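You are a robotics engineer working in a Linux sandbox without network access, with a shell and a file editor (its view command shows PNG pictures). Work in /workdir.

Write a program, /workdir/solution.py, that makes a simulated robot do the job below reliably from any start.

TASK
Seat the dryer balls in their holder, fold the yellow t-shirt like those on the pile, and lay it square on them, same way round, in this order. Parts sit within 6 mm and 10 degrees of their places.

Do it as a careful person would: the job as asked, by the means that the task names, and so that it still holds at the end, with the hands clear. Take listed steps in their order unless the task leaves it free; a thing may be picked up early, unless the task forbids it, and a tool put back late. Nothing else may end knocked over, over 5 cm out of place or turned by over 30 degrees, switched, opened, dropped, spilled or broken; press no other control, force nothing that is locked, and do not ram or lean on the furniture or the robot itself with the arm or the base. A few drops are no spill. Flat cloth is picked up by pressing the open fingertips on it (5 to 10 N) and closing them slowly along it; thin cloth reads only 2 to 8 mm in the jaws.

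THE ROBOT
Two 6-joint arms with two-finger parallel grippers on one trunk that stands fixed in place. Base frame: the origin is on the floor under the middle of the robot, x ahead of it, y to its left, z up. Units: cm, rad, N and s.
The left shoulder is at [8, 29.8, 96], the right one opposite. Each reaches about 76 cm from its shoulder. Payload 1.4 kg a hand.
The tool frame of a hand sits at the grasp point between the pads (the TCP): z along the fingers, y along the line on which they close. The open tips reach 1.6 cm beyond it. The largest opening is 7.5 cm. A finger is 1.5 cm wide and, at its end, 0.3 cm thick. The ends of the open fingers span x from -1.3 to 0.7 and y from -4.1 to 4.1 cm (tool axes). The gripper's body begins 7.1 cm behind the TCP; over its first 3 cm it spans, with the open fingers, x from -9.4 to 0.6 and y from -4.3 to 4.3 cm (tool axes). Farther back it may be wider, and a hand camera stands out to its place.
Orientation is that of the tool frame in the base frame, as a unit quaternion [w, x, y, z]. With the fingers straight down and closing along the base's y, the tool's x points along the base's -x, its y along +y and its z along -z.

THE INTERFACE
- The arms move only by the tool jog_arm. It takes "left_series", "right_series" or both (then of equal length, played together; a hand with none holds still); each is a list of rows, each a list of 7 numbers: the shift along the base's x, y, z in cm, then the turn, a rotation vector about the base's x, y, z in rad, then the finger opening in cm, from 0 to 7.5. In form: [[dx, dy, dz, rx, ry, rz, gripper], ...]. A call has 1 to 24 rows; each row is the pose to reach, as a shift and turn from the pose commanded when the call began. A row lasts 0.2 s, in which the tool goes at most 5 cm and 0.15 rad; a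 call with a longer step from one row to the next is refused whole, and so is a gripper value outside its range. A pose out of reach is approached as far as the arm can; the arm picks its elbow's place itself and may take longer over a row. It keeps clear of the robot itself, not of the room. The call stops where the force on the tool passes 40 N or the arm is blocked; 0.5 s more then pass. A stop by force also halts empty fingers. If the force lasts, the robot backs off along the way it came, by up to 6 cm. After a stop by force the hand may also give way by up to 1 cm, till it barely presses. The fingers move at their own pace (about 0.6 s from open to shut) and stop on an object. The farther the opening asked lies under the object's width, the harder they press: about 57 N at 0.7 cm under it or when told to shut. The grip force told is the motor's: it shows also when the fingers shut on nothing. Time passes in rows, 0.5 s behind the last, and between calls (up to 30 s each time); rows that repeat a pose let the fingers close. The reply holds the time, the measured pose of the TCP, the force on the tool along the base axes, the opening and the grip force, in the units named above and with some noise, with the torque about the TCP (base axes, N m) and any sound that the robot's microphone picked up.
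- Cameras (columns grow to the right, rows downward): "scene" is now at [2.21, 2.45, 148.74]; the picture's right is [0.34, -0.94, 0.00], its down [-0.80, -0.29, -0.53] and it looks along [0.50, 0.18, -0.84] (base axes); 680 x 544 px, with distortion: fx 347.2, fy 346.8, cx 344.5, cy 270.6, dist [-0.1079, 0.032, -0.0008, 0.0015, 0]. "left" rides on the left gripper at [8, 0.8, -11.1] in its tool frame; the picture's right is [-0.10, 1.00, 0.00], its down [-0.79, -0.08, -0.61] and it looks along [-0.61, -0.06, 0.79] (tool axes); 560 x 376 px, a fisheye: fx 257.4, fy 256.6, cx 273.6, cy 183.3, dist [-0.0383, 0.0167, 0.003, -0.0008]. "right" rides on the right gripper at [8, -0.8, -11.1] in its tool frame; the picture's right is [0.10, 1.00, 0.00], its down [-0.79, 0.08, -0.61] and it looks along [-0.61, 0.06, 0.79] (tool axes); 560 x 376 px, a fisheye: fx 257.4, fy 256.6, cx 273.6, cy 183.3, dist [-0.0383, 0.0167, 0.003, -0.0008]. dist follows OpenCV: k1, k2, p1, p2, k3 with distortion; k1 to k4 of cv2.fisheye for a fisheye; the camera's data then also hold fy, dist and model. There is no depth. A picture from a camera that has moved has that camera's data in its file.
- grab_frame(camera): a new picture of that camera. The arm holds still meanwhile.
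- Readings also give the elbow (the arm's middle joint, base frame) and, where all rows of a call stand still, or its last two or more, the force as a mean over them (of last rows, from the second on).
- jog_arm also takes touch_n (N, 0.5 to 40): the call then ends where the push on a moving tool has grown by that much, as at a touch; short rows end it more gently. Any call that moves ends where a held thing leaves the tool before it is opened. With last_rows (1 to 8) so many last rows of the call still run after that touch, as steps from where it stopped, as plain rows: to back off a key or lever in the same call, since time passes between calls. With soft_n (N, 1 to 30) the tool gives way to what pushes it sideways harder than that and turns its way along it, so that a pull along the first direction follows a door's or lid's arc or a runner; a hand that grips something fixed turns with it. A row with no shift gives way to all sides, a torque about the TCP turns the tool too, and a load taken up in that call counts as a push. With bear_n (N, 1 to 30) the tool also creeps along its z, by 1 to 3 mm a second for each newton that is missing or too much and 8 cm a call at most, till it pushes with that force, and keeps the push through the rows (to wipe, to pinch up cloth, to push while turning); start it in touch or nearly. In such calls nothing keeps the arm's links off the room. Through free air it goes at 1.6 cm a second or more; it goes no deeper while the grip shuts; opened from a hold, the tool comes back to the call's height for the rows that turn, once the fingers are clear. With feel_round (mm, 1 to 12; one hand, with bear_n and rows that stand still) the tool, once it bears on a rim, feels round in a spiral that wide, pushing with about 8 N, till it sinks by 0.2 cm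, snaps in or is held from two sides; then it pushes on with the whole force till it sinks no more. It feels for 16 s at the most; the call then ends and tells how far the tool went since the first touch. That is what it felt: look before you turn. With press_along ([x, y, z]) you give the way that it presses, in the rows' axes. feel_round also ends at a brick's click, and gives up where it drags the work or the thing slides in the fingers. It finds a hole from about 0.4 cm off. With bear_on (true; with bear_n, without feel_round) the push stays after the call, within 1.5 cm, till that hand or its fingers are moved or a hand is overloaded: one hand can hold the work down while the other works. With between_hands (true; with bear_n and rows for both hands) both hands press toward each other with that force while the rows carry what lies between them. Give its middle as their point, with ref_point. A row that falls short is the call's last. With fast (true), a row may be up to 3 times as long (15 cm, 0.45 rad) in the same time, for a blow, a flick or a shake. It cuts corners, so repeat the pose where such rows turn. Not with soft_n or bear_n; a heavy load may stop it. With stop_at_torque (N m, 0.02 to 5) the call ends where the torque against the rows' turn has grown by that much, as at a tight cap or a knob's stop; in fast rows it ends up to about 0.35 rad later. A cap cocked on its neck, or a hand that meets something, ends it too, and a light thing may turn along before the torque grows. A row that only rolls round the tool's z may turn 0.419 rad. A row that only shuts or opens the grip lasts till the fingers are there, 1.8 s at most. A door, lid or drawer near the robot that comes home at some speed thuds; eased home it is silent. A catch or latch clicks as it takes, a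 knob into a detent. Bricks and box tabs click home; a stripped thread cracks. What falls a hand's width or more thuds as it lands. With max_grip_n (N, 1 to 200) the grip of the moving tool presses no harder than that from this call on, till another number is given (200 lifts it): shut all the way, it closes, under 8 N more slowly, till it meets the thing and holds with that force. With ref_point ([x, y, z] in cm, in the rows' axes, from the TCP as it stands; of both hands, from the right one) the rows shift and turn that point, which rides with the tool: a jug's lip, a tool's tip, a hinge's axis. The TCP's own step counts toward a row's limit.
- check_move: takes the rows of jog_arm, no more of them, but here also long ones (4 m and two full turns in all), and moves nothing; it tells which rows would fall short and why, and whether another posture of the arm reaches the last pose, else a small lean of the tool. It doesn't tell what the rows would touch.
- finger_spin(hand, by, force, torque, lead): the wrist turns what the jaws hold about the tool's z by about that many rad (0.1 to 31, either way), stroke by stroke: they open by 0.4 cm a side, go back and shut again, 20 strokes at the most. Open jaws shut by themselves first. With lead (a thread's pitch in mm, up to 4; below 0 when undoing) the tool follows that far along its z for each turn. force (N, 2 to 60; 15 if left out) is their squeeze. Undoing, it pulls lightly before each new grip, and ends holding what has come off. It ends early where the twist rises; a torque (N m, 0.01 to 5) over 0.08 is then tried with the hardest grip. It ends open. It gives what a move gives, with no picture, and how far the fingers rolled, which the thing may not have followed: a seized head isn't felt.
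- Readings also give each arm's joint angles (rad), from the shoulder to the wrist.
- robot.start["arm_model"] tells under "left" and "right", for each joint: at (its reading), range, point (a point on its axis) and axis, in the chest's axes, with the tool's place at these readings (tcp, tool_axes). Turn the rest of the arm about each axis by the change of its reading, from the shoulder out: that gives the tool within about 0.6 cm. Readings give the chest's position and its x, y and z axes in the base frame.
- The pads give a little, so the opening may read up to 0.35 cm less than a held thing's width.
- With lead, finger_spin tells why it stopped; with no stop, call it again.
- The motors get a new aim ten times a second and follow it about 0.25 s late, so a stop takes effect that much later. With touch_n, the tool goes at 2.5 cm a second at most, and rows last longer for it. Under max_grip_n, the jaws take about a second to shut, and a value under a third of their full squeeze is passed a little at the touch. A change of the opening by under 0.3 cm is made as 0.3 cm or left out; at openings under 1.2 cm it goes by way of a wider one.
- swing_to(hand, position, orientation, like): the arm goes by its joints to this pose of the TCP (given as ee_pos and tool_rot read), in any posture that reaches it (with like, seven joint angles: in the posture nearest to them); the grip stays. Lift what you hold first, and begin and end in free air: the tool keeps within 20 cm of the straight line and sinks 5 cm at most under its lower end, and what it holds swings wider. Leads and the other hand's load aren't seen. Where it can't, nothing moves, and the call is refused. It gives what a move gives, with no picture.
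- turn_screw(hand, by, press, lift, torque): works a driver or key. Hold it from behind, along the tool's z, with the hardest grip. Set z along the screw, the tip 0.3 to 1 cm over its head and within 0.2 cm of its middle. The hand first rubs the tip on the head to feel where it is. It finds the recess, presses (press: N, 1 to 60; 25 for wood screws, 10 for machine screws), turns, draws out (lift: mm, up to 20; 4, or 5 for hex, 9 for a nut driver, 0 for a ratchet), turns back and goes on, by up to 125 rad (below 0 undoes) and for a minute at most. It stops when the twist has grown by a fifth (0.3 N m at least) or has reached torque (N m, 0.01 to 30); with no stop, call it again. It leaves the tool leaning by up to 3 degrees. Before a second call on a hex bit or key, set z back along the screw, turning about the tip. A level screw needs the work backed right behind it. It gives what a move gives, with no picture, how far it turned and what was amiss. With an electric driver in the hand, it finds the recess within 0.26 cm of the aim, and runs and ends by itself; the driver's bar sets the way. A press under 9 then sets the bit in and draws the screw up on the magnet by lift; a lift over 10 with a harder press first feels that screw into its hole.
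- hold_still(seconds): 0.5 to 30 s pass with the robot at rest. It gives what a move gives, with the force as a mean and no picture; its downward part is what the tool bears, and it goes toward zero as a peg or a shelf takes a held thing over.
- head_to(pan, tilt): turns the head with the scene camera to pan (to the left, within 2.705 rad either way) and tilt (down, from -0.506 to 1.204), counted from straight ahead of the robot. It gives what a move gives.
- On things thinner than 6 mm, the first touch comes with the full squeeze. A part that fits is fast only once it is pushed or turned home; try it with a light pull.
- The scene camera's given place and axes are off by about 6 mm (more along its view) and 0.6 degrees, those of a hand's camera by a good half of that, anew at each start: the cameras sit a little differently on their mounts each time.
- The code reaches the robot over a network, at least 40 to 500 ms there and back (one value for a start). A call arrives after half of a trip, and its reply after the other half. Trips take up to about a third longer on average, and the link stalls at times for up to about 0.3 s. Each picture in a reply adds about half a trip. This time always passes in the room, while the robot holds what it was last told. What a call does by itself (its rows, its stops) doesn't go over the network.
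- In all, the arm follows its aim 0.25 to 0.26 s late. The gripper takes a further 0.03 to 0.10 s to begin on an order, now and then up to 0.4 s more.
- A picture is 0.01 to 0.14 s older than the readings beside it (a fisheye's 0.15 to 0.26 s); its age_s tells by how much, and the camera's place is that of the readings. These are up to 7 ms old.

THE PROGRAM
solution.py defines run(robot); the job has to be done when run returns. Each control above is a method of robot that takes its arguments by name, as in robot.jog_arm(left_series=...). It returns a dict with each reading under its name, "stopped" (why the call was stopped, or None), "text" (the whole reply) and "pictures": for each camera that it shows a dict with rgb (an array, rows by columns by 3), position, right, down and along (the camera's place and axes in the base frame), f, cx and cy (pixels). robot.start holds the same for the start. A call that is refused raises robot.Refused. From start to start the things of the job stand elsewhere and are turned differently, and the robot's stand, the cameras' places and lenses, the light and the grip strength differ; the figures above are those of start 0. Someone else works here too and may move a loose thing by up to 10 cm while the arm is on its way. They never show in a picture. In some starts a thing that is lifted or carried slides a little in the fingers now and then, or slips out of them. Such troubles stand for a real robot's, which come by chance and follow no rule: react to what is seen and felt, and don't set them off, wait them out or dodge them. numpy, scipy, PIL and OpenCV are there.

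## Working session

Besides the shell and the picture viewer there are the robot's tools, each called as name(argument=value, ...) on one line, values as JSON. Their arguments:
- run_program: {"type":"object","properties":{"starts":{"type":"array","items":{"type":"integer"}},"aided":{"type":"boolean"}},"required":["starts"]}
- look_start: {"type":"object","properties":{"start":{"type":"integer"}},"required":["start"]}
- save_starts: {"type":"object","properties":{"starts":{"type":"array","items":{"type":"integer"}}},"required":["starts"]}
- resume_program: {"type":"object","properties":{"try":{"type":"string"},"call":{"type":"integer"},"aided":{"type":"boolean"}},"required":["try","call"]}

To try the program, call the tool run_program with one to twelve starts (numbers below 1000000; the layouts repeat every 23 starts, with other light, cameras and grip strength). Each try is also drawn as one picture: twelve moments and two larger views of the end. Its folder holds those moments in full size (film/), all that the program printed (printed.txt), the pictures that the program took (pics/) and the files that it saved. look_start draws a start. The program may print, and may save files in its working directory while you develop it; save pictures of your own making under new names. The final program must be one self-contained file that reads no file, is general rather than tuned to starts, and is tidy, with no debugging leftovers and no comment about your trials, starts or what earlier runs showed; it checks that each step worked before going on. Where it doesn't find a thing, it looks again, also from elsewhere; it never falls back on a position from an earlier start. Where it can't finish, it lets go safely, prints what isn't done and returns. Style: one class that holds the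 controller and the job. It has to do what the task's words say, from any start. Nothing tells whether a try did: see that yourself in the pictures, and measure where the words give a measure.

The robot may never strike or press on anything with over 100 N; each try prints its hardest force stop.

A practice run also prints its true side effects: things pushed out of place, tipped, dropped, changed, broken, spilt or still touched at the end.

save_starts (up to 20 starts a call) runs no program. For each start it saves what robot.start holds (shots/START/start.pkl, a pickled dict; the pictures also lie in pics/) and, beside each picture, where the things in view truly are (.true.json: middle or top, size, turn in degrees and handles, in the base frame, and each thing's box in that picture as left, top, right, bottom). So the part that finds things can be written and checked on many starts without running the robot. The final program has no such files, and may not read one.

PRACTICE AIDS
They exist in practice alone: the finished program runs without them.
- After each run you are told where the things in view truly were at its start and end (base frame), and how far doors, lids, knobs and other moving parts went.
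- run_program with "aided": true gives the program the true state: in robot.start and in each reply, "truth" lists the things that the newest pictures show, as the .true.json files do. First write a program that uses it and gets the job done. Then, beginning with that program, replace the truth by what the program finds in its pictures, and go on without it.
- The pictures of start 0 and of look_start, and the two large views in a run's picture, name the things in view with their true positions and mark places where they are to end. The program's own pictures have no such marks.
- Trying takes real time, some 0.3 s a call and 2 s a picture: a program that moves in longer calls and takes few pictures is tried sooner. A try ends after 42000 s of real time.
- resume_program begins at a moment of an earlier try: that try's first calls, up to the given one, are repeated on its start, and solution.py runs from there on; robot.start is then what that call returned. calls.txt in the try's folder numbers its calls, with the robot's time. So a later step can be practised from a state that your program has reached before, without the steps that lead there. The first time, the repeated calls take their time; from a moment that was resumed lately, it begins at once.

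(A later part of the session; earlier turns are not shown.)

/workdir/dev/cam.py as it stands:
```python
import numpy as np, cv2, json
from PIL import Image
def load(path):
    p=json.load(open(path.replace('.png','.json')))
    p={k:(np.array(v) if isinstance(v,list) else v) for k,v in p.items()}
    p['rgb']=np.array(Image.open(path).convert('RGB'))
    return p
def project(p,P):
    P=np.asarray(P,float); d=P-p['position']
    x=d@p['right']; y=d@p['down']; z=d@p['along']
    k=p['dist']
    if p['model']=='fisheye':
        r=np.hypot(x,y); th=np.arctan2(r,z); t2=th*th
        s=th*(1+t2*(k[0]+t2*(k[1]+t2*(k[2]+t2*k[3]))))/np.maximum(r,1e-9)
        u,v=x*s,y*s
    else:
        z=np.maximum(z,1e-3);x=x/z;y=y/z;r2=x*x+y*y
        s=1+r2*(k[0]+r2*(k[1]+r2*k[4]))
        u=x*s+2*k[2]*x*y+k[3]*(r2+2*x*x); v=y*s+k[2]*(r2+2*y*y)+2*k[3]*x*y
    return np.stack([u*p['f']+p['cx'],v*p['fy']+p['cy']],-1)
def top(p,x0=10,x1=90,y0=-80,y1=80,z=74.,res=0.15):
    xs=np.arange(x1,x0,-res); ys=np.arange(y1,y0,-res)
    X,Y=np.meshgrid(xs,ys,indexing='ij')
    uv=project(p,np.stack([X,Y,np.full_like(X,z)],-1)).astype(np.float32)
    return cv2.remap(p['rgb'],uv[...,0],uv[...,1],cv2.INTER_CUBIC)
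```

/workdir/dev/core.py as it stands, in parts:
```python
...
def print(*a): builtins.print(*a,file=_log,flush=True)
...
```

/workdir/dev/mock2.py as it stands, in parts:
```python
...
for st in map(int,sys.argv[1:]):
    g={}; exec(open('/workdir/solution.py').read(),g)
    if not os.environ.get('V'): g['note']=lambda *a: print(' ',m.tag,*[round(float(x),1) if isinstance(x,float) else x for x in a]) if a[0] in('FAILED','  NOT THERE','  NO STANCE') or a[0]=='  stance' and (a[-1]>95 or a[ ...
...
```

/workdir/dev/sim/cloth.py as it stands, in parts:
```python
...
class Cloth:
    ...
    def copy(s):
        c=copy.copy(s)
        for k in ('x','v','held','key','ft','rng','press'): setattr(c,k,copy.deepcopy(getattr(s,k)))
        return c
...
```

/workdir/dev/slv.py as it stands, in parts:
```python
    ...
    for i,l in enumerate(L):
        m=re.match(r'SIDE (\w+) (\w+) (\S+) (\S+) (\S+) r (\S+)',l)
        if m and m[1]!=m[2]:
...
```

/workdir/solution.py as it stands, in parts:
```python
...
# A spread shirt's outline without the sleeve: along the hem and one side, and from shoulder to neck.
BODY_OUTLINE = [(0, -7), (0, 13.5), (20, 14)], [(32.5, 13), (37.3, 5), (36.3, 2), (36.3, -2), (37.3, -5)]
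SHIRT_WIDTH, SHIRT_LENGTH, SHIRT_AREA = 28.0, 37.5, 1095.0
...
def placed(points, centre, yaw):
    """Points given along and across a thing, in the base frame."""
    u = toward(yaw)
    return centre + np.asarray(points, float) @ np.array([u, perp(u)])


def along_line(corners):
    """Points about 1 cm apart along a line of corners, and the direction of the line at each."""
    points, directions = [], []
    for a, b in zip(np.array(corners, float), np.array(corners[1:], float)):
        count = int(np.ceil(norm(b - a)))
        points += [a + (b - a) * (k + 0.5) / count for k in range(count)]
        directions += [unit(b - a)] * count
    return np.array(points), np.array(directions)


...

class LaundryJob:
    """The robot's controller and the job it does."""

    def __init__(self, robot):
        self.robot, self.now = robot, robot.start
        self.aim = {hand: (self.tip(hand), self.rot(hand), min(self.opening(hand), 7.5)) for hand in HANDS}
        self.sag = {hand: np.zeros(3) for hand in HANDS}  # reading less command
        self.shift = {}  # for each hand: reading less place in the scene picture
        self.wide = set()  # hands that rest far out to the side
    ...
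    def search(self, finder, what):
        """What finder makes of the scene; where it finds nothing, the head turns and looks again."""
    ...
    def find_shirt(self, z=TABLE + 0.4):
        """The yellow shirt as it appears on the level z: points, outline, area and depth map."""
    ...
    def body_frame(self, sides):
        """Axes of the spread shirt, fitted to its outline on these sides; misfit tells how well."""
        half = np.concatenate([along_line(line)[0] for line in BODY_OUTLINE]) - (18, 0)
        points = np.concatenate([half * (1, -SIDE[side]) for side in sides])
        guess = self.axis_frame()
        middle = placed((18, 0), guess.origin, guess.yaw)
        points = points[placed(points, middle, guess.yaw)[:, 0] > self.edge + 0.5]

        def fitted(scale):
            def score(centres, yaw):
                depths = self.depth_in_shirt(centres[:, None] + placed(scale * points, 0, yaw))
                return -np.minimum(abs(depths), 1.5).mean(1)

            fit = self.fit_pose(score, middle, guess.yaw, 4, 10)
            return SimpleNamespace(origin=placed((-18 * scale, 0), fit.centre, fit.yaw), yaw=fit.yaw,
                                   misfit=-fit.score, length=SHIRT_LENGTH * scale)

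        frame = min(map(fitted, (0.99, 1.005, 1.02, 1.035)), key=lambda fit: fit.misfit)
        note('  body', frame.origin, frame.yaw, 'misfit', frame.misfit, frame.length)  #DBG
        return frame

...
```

View /tmp/a.png

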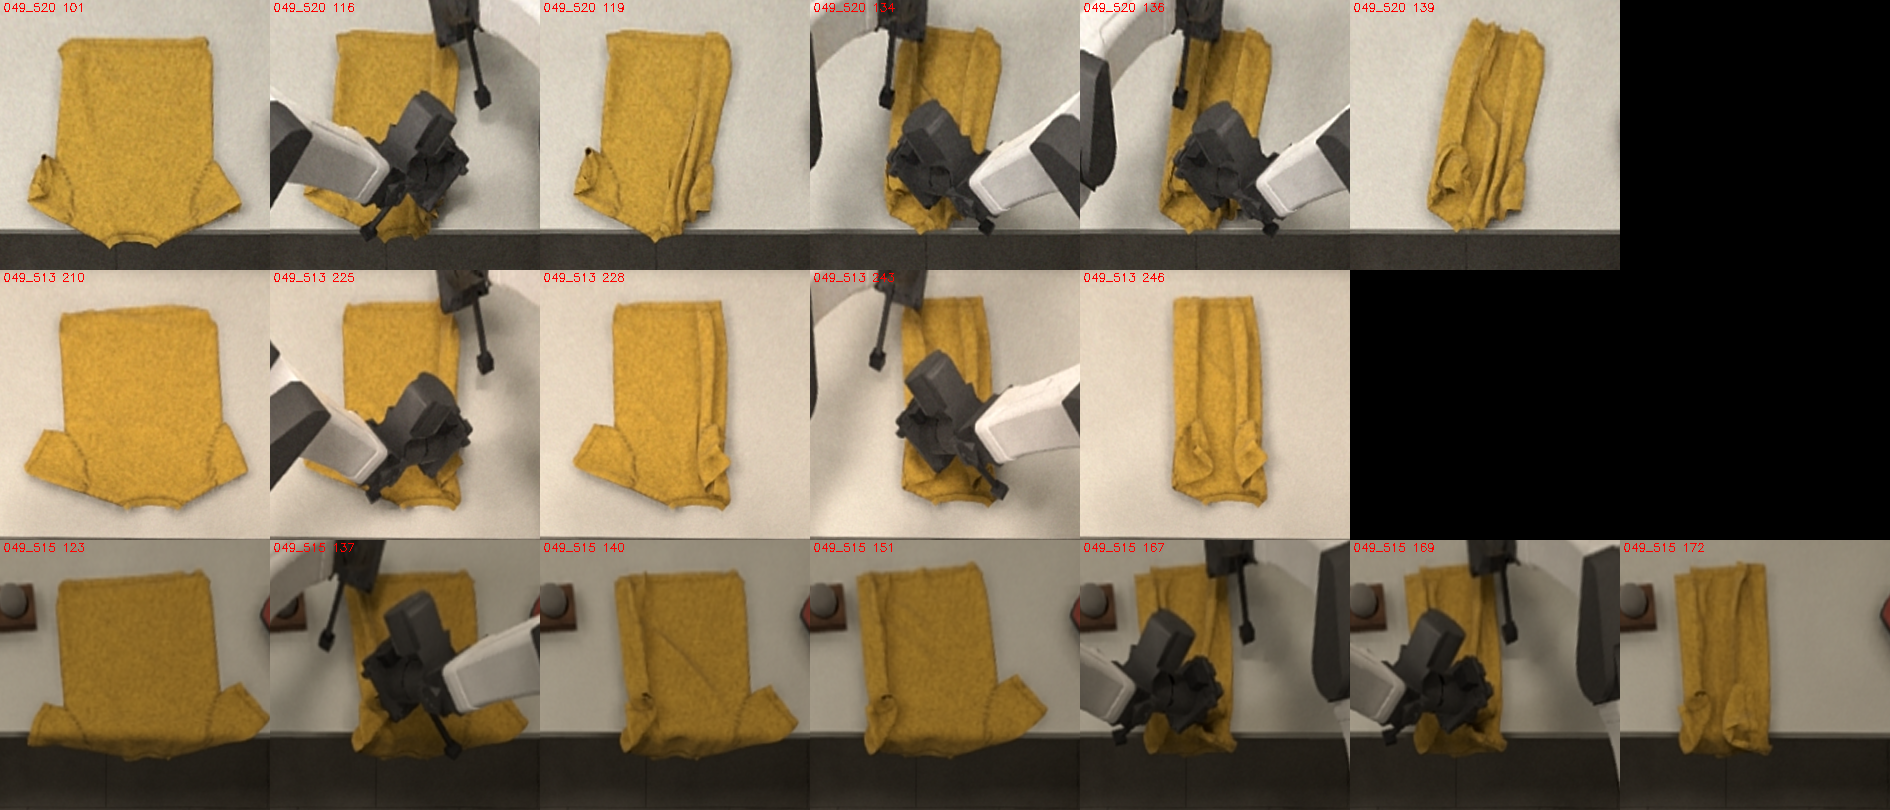

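```bash
cd /workdir && cat dev/seq.py | head -40; for s in 506 527 508; do sed -n '/tow bend/,$p' runs/049_start$s/log.txt | grep -v LOOK | cut -c1-190 | head -16; done
```

```text
"""seq.py FROM TO RUN_startS... : scene pictures between two log markers (regex), one row a start"""
import sys,glob,os,re
sys.path.insert(0,'/workdir/dev')
from cam import *
S=int(os.environ.get('S',230)); D=float(os.environ.get('D',52)); C=int(os.environ.get('C',9)); rows=[]; ALL=[]
for r in sys.argv[3:]:
    d=glob.glob(f'/workdir/runs/{r}*')[0]; log=open(d+'/log.txt').read()
    m=re.search(sys.argv[1],log)
    if not m: continue
    t0=float(re.findall(r'LOOK (\S+)',log[:m.start()] or 'LOOK 0')[-1]) if 'LOOK' in log[:m.start()] else 0
    e=re.search(sys.argv[2],log[m.end():]); t1=float(re.findall(r'LOOK (\S+)',log[:m.end()+e.start()])[-1]) if e else 1e9
    lane=re.search(r'LANE (\S+) gap \S+ hem (\S+)',log); x,y=float(lane[2])-19,float(lane[1])
    ts=[float(l.split()[1]) for l in open(d+'/calls.txt') if 'grab_frame' in l]
    ps=sorted(p for p in glob.glob(d+'/pics/*.png') if not os.path.basename(p).startswith('000')); ts=ts[len(ts)-len(ps):]
    looks=[float(t) for t in re.findall(r'LOOK (\S+)',log)]
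    ims=[]; last=-9
    for t,p in zip(ts,ps):
        if 'scene' in p and t0-0.06<=t<=t1+1.2 and t-last>0.9 and (os.environ.get('HELD') or min(abs(t-l) for l in looks)<0.9):
            last=t
            im=top(load(p),x0=x-D/2,x1=x+D/2,y0=y-D/2,y1=y+D/2,res=D/S,z=74.5)[:S,:S].copy()
            cv2.putText(im,os.path.basename(d)[9:]+' t%d'%t,(3,11),0,0.4,(255,0,0),1); ims.append(im)
    if os.environ.get('FLOW'): ALL+=ims; continue
    for k in range(0,len(ims),C): rows.append(np.hstack(ims[k:k+C]+[ims[0]*0]*(C-len(ims[k:k+C]))))
for k in range(0,len(ALL),C): rows.append(np.hstack(ALL[k:k+C]+[ALL[0]*0]*(C-len(ALL[k:k+C]))))
Image.fromarray(np.vstack(rows)).save('/tmp/a.png')
  tow bend 4 0.4 ok True len 55.54 max x 73.04 r 67.55
DRAG [47.8 -3.2] [ 49.6 -24.7] turn -41.16 lift 14.5
  stance [(-34, 10, 10)] gap 99 cost 4.0
  shift right [0.8 0.5] + [-0.1 -0.8] n 211 cost 0.29
  touch right [49.1 -2.5 75.2] target [48.6 -2.7 73.8] goal [48.9 -3.6] [0.4, 0.9, 3.6]
  closed right 361.7 [49.5 -2.8 75.2] [-0.5, 1.1, 5.6] 0.74
  drawn True 372.6 [(array([ 51.3, -25. ,  80.2]), 0.42, [1.7, 0.9, 1.0])]
  packet [ 59.6 -21.9] -50.61 L 18.56 W 18.2 fill 0.5
WATCH [1.6 0.4] -27.36 18.56 18.2
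  drawn True 375.9 [(array([ 50.5, -28.4,  80.2]), 0.42, [2.7, 1.2, 0.5])]
  packet [ 58.7 -23.5] -35.22 L 19.01 W 17.24 fill 0.61
WATCH [ 1.4 -1.4] -11.97 19.01 17.24
  drawn True 379.5 [(array([ 50.9, -31.3,  80.1]), 0.42, [2.7, 0.8, -0.4])]
  packet [ 58.5 -24.8] -25.81 L 18.85 W 17.09 fill 0.67
WATCH [ 1.8 -2.7] -2.56 18.85 17.09
  packet [ 57.9 -25.9] -22.82 L 19.52 W 18.66 fill 0.75
  tow bend 4 0.4 ok True len 65.89 max x 67.44 r 63.7
DRAG [43.8 -9.2] [ 47.9 -60.7] turn -0.69 lift 14.5
  stance [(-53, 0, 12)] gap 99 cost 0.0
  shift right [-1.   1.4] + [ 0.1 -0.5] n 227 cost 0.16
  touch right [43.1 -7.6 74.4] target [42.8 -7.8 73.5] goal [43.1 -8.2] [-1.3, -1.1, 5.2]
  closed right 354.6 [44.  -7.4 74.5] [-0.4, 0.2, 5.9] 0.65
  drawn True 365.1 [(array([ 47.8, -59.8,  80.1]), 0.62, [3.7, -1.2, 1.5])]
  packet [ 56.6 -57.1] -19.59 L 20.31 W 18.07 fill 0.82
WATCH [ 2.4 -2.1] -15.09 20.31 18.07
  drawn True 367.7 [(array([ 49. , -62.3,  80.4]), 0.59, [-1.1, 1.4, -0.2])]
  packet [ 56.8 -58.6] -8.58 L 19.66 W 19.41 fill 0.79
WATCH [ 2.7 -3.5] -4.08 19.66 19.41
  drawn True 370.3 [(array([ 49.8, -63.1,  80.3]), 0.59, [3.9, -2.0, 0.7])]
  packet [ 57. -59.] -5.05 L 19.24 W 19.71 fill 0.79
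WATCH [ 3.  -3.9] -0.55 19.24 19.71
  packet [ 56.7 -58.5] -6.79 L 20.29 W 17.75 fill 0.82
  tow bend 22 0.4 ok True len 63.03 max x 70.7 r 66.93
DRAG [ 44.4 -10.8] [ 55.8 -61.9] turn 0.31 lift 14.5
  stance [(-53, 0, 30)] gap 99 cost 0.0
  shift right [-0.4 -0.6] + [-0.3  0.3] n 208 cost 0.12
  touch right [ 44.3 -11.3  74.1] target [ 44.  -11.4  73.5] goal [ 43.9 -11. ] [-0.8, 0.0, 3.5]
  closed right 370.6 [ 45.1 -10.2  74.1] [-0.9, -0.5, 8.3] 0.48
  drawn True 381.0 [(array([ 55.3, -61.9,  80.5]), 0.41, [-2.5, 2.5, 0.4])]
  packet [ 63.8 -56.8] 0.34 L 21.19 W 20.1 fill 0.8
WATCH [ 1.4 -1. ] 8.59 21.19 20.1
  drawn True 383.9 [(array([ 53.8, -60.5,  80.6]), 0.41, [-1.0, 1.0, 0.0])]
  packet [ 62.8 -56.6] -5.08 L 22.58 W 19.54 fill 0.75
WATCH [ 0.4 -0.9] 3.17 22.58 19.54
  packet [ 62.7 -56.6] -4.82 L 22.95 W 19.69 fill 0.77
WATCH [ 0.3 -0.9] 3.43 22.95 19.69
RESULT [ 0.3 -0.9] 3.43 22.95 19.69
```

```bash
cd /workdir && cat > dev/tow.py <<'E'
"""tow.py RUN_startS...: all scene pictures after the packet, in the pile's frame"""
import sys,glob,os,re
sys.path.insert(0,'/workdir/dev')
from cam import *
S=int(os.environ.get('S',270)); D=44; C=7; rows=[]
for r in sys.argv[1:]:
    d=glob.glob(f'/workdir/runs/{r}*')[0]; log=open(d+'/log.txt').read()
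    t,x,y,w=map(float,re.findall(r'SURVEY (\S+) .* pile \[\s*(\S+)\s+(\S+)\s*\] (\S+)',log)[-1])
    ts=[float(l.split()[1]) for l in open(d+'/calls.txt') if 'grab_frame' in l]
    ps=sorted(p for p in glob.glob(d+'/pics/*.png') if not os.path.basename(p).startswith('000')); ts=ts[len(ts)-len(ps):]
    ims=[]; last=-9
    for u,p in zip(ts,ps):
        if 'scene' in p and u>=t-0.1 and u-last>1.5:
            last=u; P=load(p); g=np.linspace(D/2,-D/2,S); A,B=np.meshgrid(g,g,indexing='ij'); c,s=np.cos(np.radians(w)),np.sin(np.radians(w))
            uv=project(P,np.stack([x+A*c-B*s,y+A*s+B*c,A*0+79.3],-1)).astype(np.float32)
            im=cv2.remap(P['rgb'],uv[...,0],uv[...,1],cv2.INTER_CUBIC)
            k=S/D; cv2.rectangle(im,(int(S/2-8.7*k),int(S/2-9.5*k)),(int(S/2+8.7*k),int(S/2+9.5*k)),(0,0,255),1)
            cv2.putText(im,os.path.basename(d)[9:]+' t%d'%u,(3,11),0,0.4,(255,0,0),1); ims.append(im)
    rows.append(np.hstack((ims+[ims[0]*0]*C)[:C]))
Image.fromarray(np.vstack(rows)).save('/tmp/a.png')
E
python3 dev/tow.py 049_start506 049_start527 049_start508 049_start512
```

```text
(no output)
```

View /tmp/a.png

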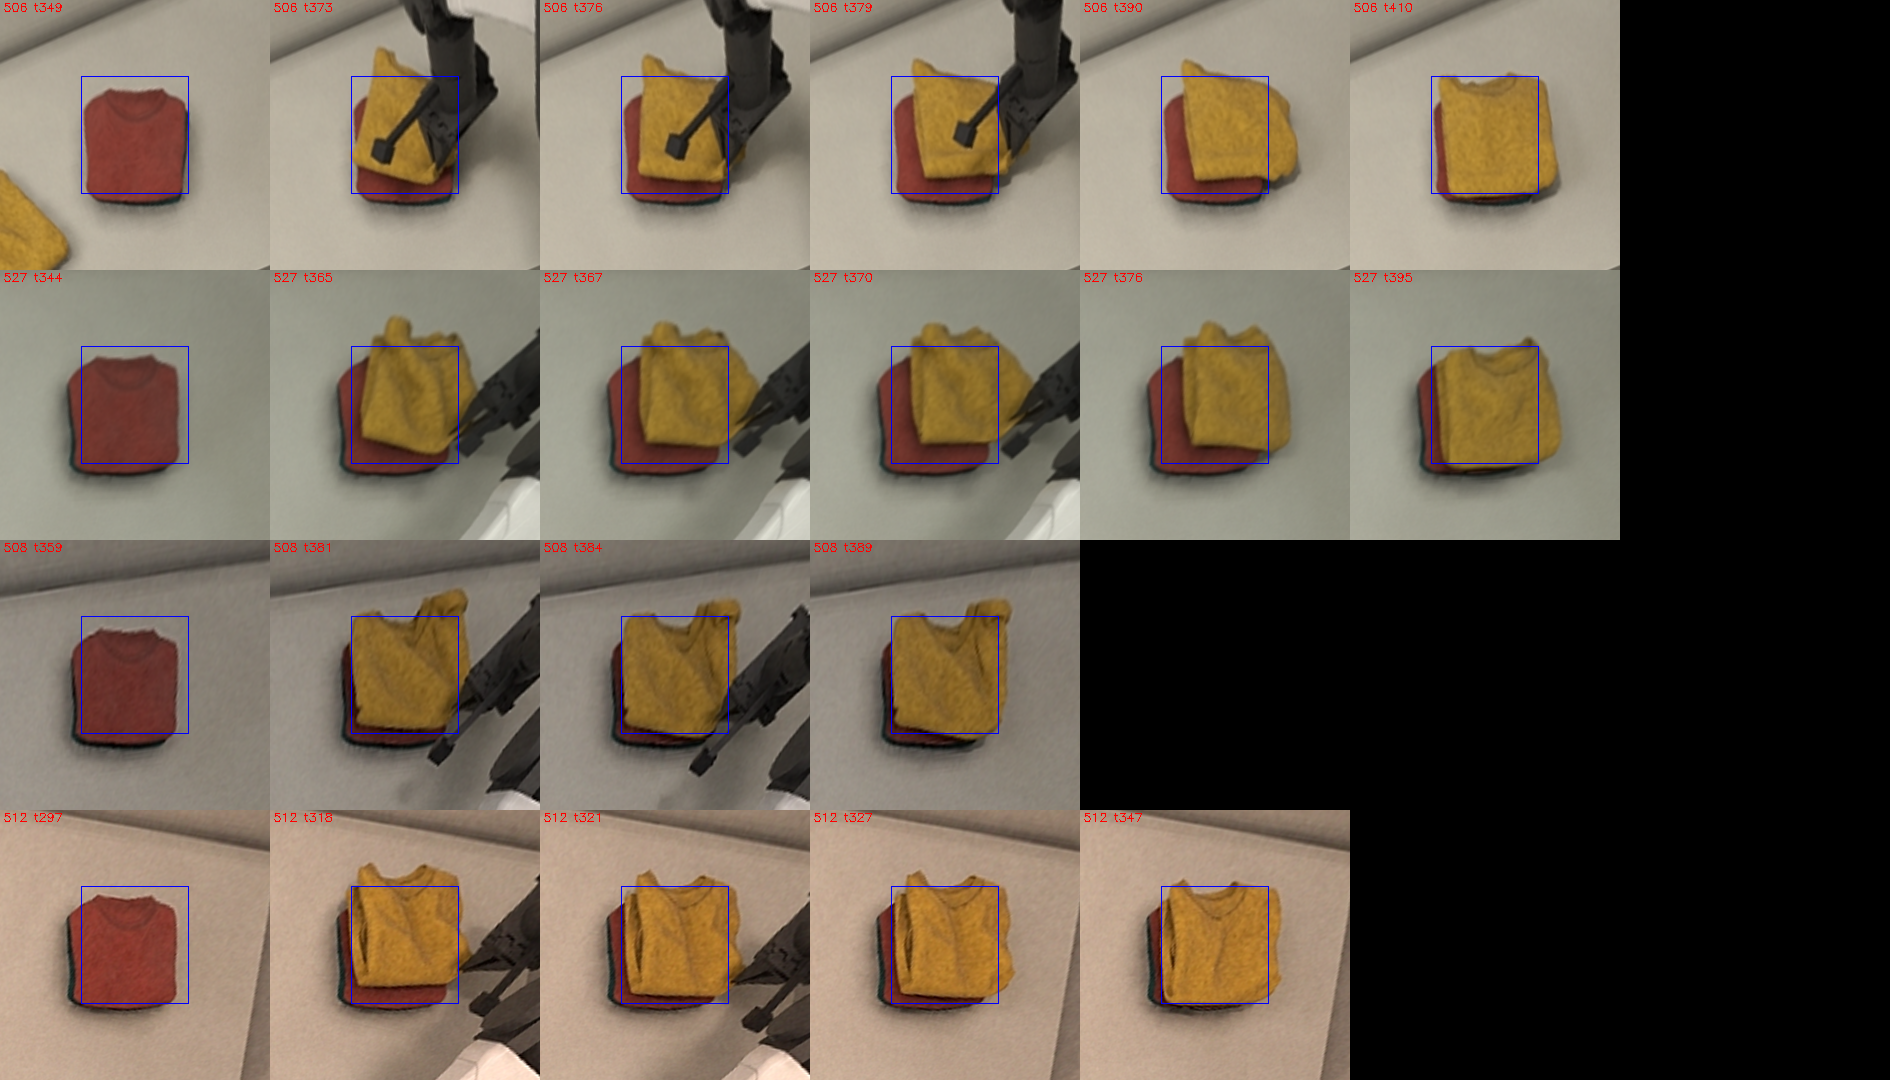

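```bash
cd /workdir && for s in 513 508 527 506; do echo == $s; grep -E '^(HEAP|LAY|STROKE|SLIDE|BALL|FAILED|  STOPPED|  body|  no ball)' runs/049_start$s/log.txt | uniq | cut -c1-110 | sed 's/np.float64//g; s/array//g' | head -32; done; FLOW=1 S=215 C=9 python3 dev/seq.py 'LANE' 'SIDE' 049_start513
```

```text
== 513
BALL [37.1  7.7 76.3] of 3 cups [0, 1, 2] [0.98, 0.97, 0.96] 0.63
BALL [27.  -9.3 76.3] of 2 cups [1, 2] [0.98, 0.98] 0.67
BALL [ 39.6 -36.5  76.3] of 1 cups [2] [0.98] 0.67
BALL [30.5  1.5 76.4] of 1 cups [2] [0.98] 0.66
HEAP [ 45.9 -20.1] turn 143.0 goal [40.  0.]
HEAP [41.9  0.4] turn 23.0 goal [40.  0.]
LAY [([43.2, 12.8]), ([33.2, -5. ])] ((9.5), (-9.5))
LAY [([28.2, 10.4]), ([ 44.6, -18. ])] [ 19.5 -19.5]
LAY [([49.,  8.]), ([ 45.8, -15.6])] ((12.10798051728352), (-12.10798051728352))
  body [64.5 -0.4] 183.07 misfit 0.32 38.25
STROKE left extent 17.66 len 15
  body [64.1  2. ] 184.9 misfit 0.45 37.69
LAY [([61.6, 14.2]), ([ 62.2, -10.6])] ((12.603628501370249), (-12.6036285013702
  body [65.3  0.3] 181.77 misfit 0.38 37.69
STROKE left extent 17.88 len 14
  body [65.1 -0.4] 180.0 misfit 0.43 37.12
STROKE right extent 18.56 len 14
  body [65.4  0. ] 180.95 misfit 0.57 37.12
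LAY [([64.2, 13. ]), ([ 64.2, -11.6])] ((12.500000000000174), (-12.5000000000001
  body [65.5 -0.5] 180.08 misfit 0.5 37.69
LAY [([36.4, 20. ]), ([ 36.6, -19. ])] [ 19.5 -19.5]
  body [58.3 -0.7] 179.51 misfit 0.57 38.81
LAY [([56.8, 12. ]), ([ 56.4, -12.6])] ((12.50162590879776), (-12.50162590879776
  body [64.3 -0.4] 184.82 misfit 0.41 37.69
STROKE right extent 18.8 len 14
  body [64.4 -1.3] 185.76 misfit 0.47 37.12
LAY [([61.8, 12.4]), ([ 63.8, -12.8])] ((12.839620247460145), (-12.8396202474601
  body [65.2  0. ] 183.61 misfit 0.42 38.25
STROKE right extent 18.19 len 14
  body [65.2 -0.3] 184.5 misfit 0.42 37.69
  body [66.3 -2.5] 182.43 misfit 0.28 38.25
== 508
BALL [38.2  4.1 76.4] of 3 cups [0, 1, 2] [0.98, 0.97, 0.96] 0.62
BALL [50.4 -5.3 76.4] of 2 cups [0, 1] [0.98, 0.98] 0.63
BALL [40.1  0.2 76.4] of 2 cups [0, 1] [0.98, 0.97] 0.62
BALL [ 41.8 -15.   76.4] of 1 cups [0] [0.98] 0.6
BALL [40.1  0.6 76.3] of 1 cups [0] [0.97] 0.61
HEAP [ 58.3 -23.9] turn 148.0 goal [47.7 -9. ]
HEAP [47.8 -9.2] turn 31.0 goal [47.7 -9. ]
HEAP [47.3 -9.6] turn 10.0 goal [47.7 -9. ]
LAY [([45.4,  1.8]), ([ 40. , -16.9])] ((9.5), (-9.5))
LAY [([33.8,  1.6]), ([ 53.2, -25.2])] [ 19.5 -19.5]
LAY [([57.4,  2.2]), ([ 55.4, -22.6])] ((12.640257232067365), (-12.6402572320673
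  body [64.5 -8.9] 180.03 misfit 0.18 38.81
STROKE left extent 18.71 len 14
  body [64.  -8.3] 178.11 misfit 0.19 38.81
  body [64.3 -7. ] 178.48 misfit 0.17 37.69
SLIDE {'left': ([36.4, -2.2]), 'right': ([59.3, -7.8])} [0.  3.5]
  body [63.6 -4.6] 177.79 misfit 0.22 37.69
SLIDE {'left': ([50.4,  0.8]), 'right': ([ 50.3, -10.8])} [ 7.7 -0.1]
== 527
BALL [48.1  2.5 76.3] of 3 cups [0, 1, 2] [0.97, 0.97, 0.96] 0.58
BALL [53.7 -7.5 76.3] of 2 cups [1, 2] [0.97, 0.97] 0.64
BALL [39.7 -0.1 76.3] of 2 cups [1, 2] [0.97, 0.97] 0.63
BALL [ 41.6 -33.8  76.4] of 1 cups [2] [0.97] 0.65
BALL [40.2  0.6 76.3] of 1 cups [2] [0.96] 0.65
HEAP [ 58.9 -28.5] turn 161.0 goal [47.5 -4. ]
HEAP [49.7 -4. ] turn 26.0 goal [47.5 -4. ]
HEAP [48.3 -4.1] turn 17.0 goal [47.5 -4. ]
LAY [([47. ,  8.2]), ([ 39.9, -10.7])] ((9.5), (-9.5))
LAY [([34.6,  6. ]), ([ 53. , -20.6])] [ 19.5 -19.5]
LAY [([56. ,  3.4]), ([ 53.4, -19.4])] ((11.673883387938178), (-11.6738833879381
  body [67.5 -3.2] 180.11 misfit 0.28 38.81
STROKE left extent 18.09 len 14
  body [67.5 -2.9] 179.8 misfit 0.3 38.81
STROKE right extent 18.38 len 14
  body [67.5 -3.1] 180.36 misfit 0.25 38.81
  body [68.5 -2.8] 176.04 misfit 0.23 38.81
SLIDE {'left': ([56. ,  2.5]), 'right': ([55.9, -9.1])} [ 3.1 -0. ]
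== 506
BALL [55.2 23.1 76.3] of 3 cups [0, 1, 2] [0.95, 0.94, 0.91] 0.63
BALL [55.9 31.3 76.3] of 2 cups [0, 1] [0.96, 0.93] 0.6
BALL [39.3 -7.5 76.3] of 1 cups [0] [0.96] 0.62
HEAP [54.4  0.1] turn 145.0 goal [46.7  6. ]
HEAP [51.8  4.6] turn 64.0 goal [46.7  6. ]
HEAP [48.   5.9] turn 31.0 goal [46.7  6. ]
LAY [([45.6, 18.8]), ([38.5,  0.1])] ((13.5), (-5.5))
LAY [([34.4, 20.2]), ([51.8, -6.4])] [ 19.5 -19.5]
LAY [([58.4, 20.6]), ([60. , -3.4])] ((12.226637102698495), (-12.226637102698495
  body [65.7  5.7] 182.16 misfit 0.34 37.12
STROKE right extent 16.2 len 17
  body [65.4  4.4] 183.32 misfit 0.3 37.69
  body [66.8  2.7] 181.95 misfit 0.34 38.25
SLIDE {'left': ([52.8, 11.1]), 'right': ([54.1, -0.4])} [4.6 0.5]
```

View /tmp/a.png

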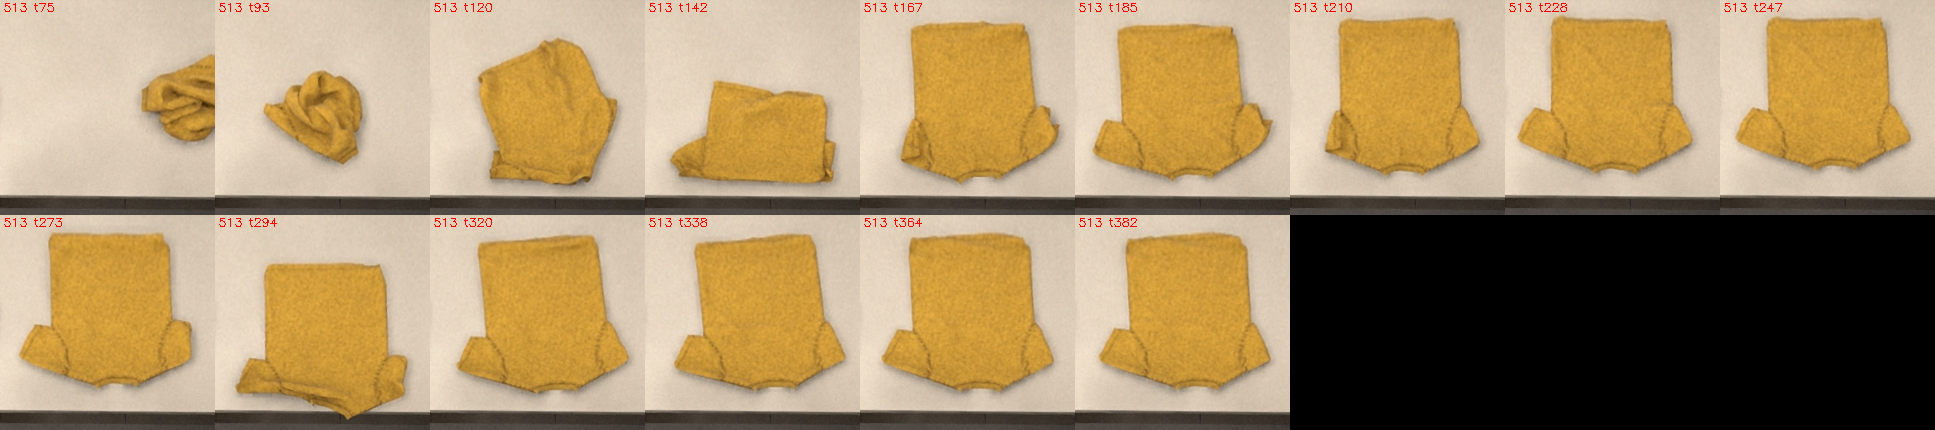

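```bash
cd /workdir && cat > /tmp/fit.py <<'E'
import sys,glob,os,re
sys.path.insert(0,'/workdir/dev'); sys.path.insert(0,'/workdir')
from cam import load
from PIL import Image
import numpy as np, cv2
src=open('/workdir/solution.py').read()
def mod(s):
    g={}; exec(s,g); g['note']=lambda *a:None; return g
A=mod(src); B=mod(src.replace('(0.99, 1.005, 1.02, 1.035)','(0.945,0.96,0.975,0.99, 1.005, 1.02, 1.035)'))
d='/workdir/runs/049_start513'; log=open(d+'/log.txt').read(); edge=float(re.findall(r'edge (\S+) holder',log)[-1])
ts=[float(l.split()[1]) for l in open(d+'/calls.txt') if 'grab_frame' in l]
ps=sorted(p for p in glob.glob(d+'/pics/*.png') if not os.path.basename(p).startswith('000')); ts=ts[len(ts)-len(ps):]
ims=[]
for t,p in zip(ts,ps):
    if 'scene' in p and 160<t<385:
        o=[]
        for g in A,B:
            j=g['LaundryJob'].__new__(g['LaundryJob']); j.edge=edge; j.scene=g['develop'](load(p)); j.shirt=j.find_shirt()
            f=j.body_frame(('left','right')); o.append((round(f.misfit,2),round(f.length,1)))
        print(round(t),j.shirt.area,o)
        half=np.concatenate([g['along_line'](l)[0] for l in g['BODY_OUTLINE']])*f.length/37.5
        pts=g['placed'](np.r_[half,half*(1,-1)],f.origin,f.yaw)
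        from cam import top
        im=top(load(p),x0=20,x1=72,y0=-26,y1=26,res=52/380,z=74.4)[:380,:380].copy()
        for x,y in pts: cv2.circle(im,(int((26-y)*380/52),int((72-x)*380/52)),1,(0,0,255),-1)
        ims.append(im)
ims=(ims+[ims[0]*0]*10)[:10]
Image.fromarray(np.vstack([np.hstack(ims[:5]),np.hstack(ims[5:])])).save('/tmp/a.png')
E
python3 /tmp/fit.py
```

```text
167 1099.0800000000002 [(np.float64(0.32), 38.2), (np.float64(0.32), 38.2)]
186 1124.0000000000002 [(np.float64(0.45), 37.7), (np.float64(0.45), 37.7)]
210 1075.4400000000003 [(np.float64(0.38), 37.7), (np.float64(0.38), 37.7)]
229 1108.0400000000002 [(np.float64(0.43), 37.1), (np.float64(0.43), 37.1)]
247 1087.6000000000001 [(np.float64(0.57), 37.1), (np.float64(0.47), 36.6)]
274 1112.5600000000002 [(np.float64(0.5), 37.7), (np.float64(0.5), 37.7)]
294 1073.5200000000002 [(np.float64(0.57), 38.8), (np.float64(0.57), 38.8)]
321 1111.2000000000003 [(np.float64(0.41), 37.7), (np.float64(0.41), 37.7)]
338 1094.9200000000003 [(np.float64(0.47), 37.1), (np.float64(0.47), 37.1)]
364 1121.4800000000002 [(np.float64(0.42), 38.2), (np.float64(0.42), 38.2)]
382 1102.3200000000002 [(np.float64(0.42), 37.7), (np.float64(0.42), 37.7)]
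```

View /tmp/a.png

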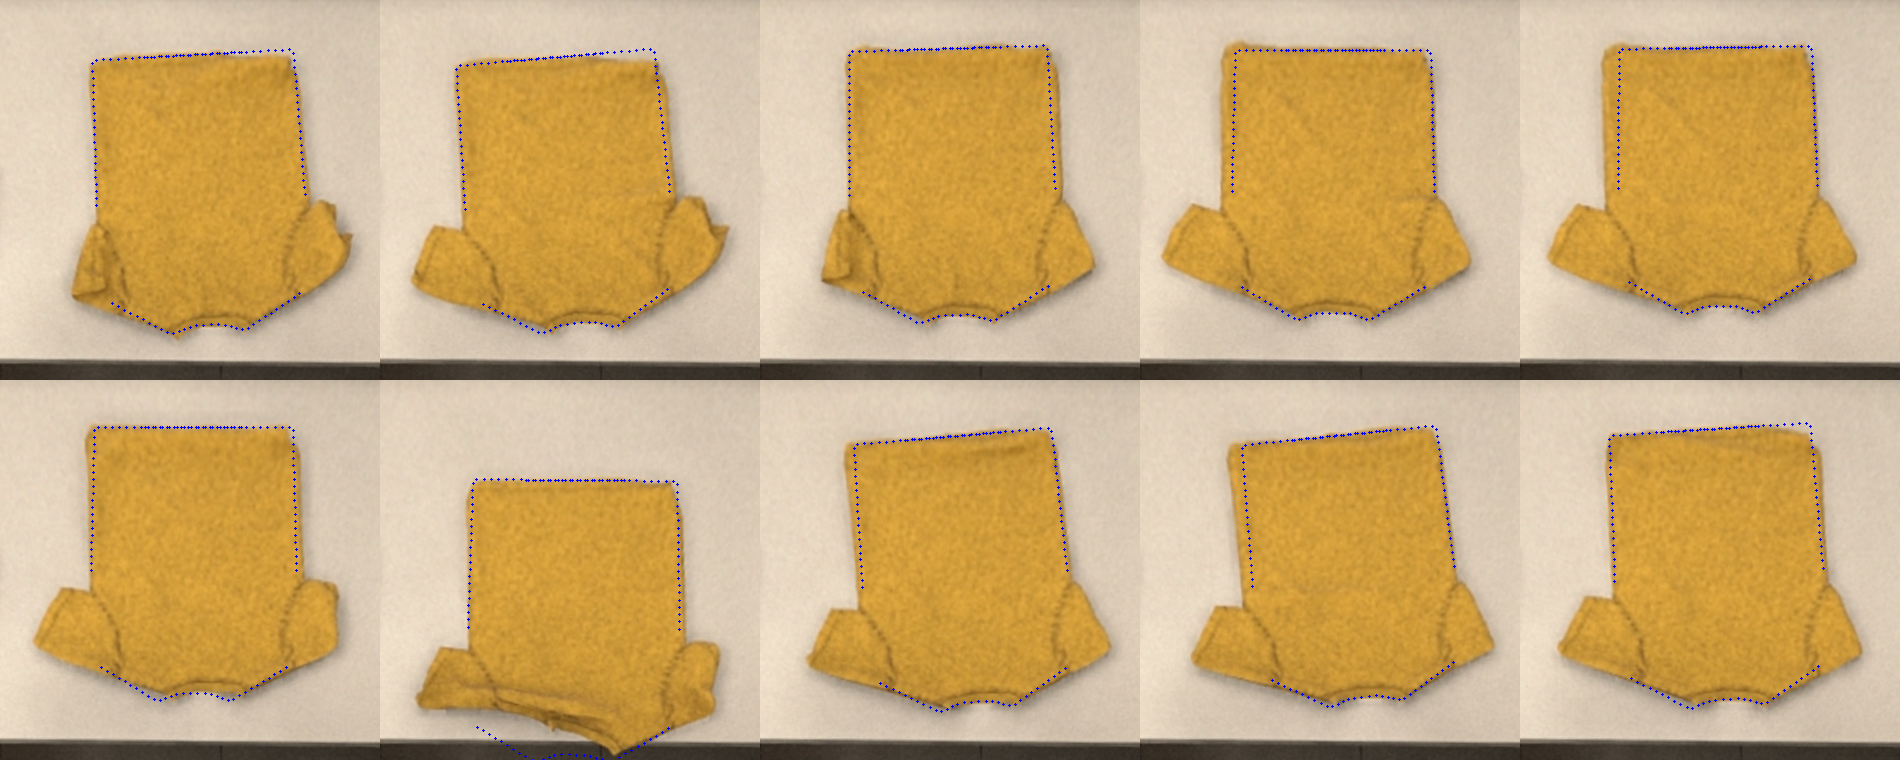

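```bash
cd /workdir && cat > /tmp/fit2.py <<'E'
import sys,glob,os,re,pickle
sys.path.insert(0,'/workdir/dev'); sys.path.insert(0,'/workdir')
from cam import load, top
import numpy as np, cv2
src=open('/workdir/solution.py').read()
def mod(s):
    g={}; exec(s,g); g['note']=lambda *a:None; return g
s2=src.replace('map(fitted, (0.99, 1.005, 1.02, 1.035))','map(fitted, itertools.product((0.985, 1.01, 1.035), (0.99, 1.02, 1.05)))').replace('placed((-18 * scale, 0)','placed((-18 * scale[0], 0)').replace('length=SHIRT_LENGTH * scale)','length=SHIRT_LENGTH * scale[0], w=scale[1])')
A=mod(src); B=mod(s2); out=[]
for d in [d for r in sys.argv[2:] for d in sorted(glob.glob(f'/workdir/runs/{r}*'))]:
    log=open(d+'/log.txt').read()
    if 'SIDE' not in log: continue
    edge=float(re.findall(r'edge (\S+) holder',log)[-1])
    ts=[float(l.split()[1]) for l in open(d+'/calls.txt') if 'grab_frame' in l]
    ps=sorted(p for p in glob.glob(d+'/pics/*.png') if not os.path.basename(p).startswith('000')); ts=ts[len(ts)-len(ps):]
    ts,ps=zip(*[(u,p) for u,p in zip(ts,ps) if 'scene' in p])
    first=re.search(r'SIDE (\w+)',log); done=set()
    for m in re.finditer('  body',log):
        t=float(re.findall(r'LOOK (\S+)',log[:m.start()])[-1])
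        if t in done: continue
        done.add(t); k=min(range(len(ts)),key=lambda k:abs(ts[k]-t-0.3)+(9 if ts[k]<t-0.06 else 0))
        sides=('left','right') if m.start()<first.start() else ({'left':'right','right':'left'}[first[1]],)
        o=[]
        for g in A,B:
            j=g['LaundryJob'].__new__(g['LaundryJob']); j.edge=edge; j.scene=g['develop'](load(ps[k])); j.shirt=j.find_shirt()
            o.append(j.body_frame(sides))
        out.append((os.path.basename(d),t,ps[k],len(sides),o))
pickle.dump(out,open(sys.argv[1],'wb'))
E
(python3 /tmp/fit2.py /tmp/f1.pkl 046 047 & python3 /tmp/fit2.py /tmp/f2.pkl 048 049; wait); python3 - <<'E'
import pickle,numpy as np,sys
sys.path.insert(0,'/workdir/dev')
from cam import *
R=pickle.load(open('/tmp/f1.pkl','rb'))+pickle.load(open('/tmp/f2.pkl','rb'))
for n in (2,1):
    r=[x for x in R if x[3]==n]
    a=np.array([[x[4][0].misfit,x[4][1].misfit,x[4][1].w,x[4][1].length,x[4][1].origin[1]-x[4][0].origin[1],x[4][1].yaw-x[4][0].yaw] for x in r])
    print(n,len(r),a.mean(0).round(2),a.std(0).round(2),abs(a[:,4:]).max(0).round(2))
r=sorted([x for x in R if x[3]==2],key=lambda x:-x[4][1].misfit)[:32]; ims=[]
for x in r:
    c=x[4][0].origin; im=top(load(x[2]),x0=c[0]-45,x1=c[0]+7,y0=c[1]-26,y1=c[1]+26,res=52/235,z=74.4)[:235,:235].copy()
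    cv2.putText(im,'%s %.2f>%.2f'%(x[0][9:],x[4][0].misfit,x[4][1].misfit),(3,11),0,0.45,(255,0,0),1); ims.append(im)
Image.fromarray(np.vstack([np.hstack(ims[i:i+8]) for i in range(0,32,8)])).save('/tmp/a.png')
E
```

```text
2 97 [3.100e-01 2.800e-01 1.040e+00 3.825e+01 1.000e-02 3.000e-02] [0.12 0.1  0.02 0.72 0.23 0.54] [0.8 2. ]
1 66 [ 0.24  0.24  1.01 38.39 -0.09  0.  ] [0.05 0.05 0.02 0.64 0.42 0.41] [0.76 1.5 ]
```

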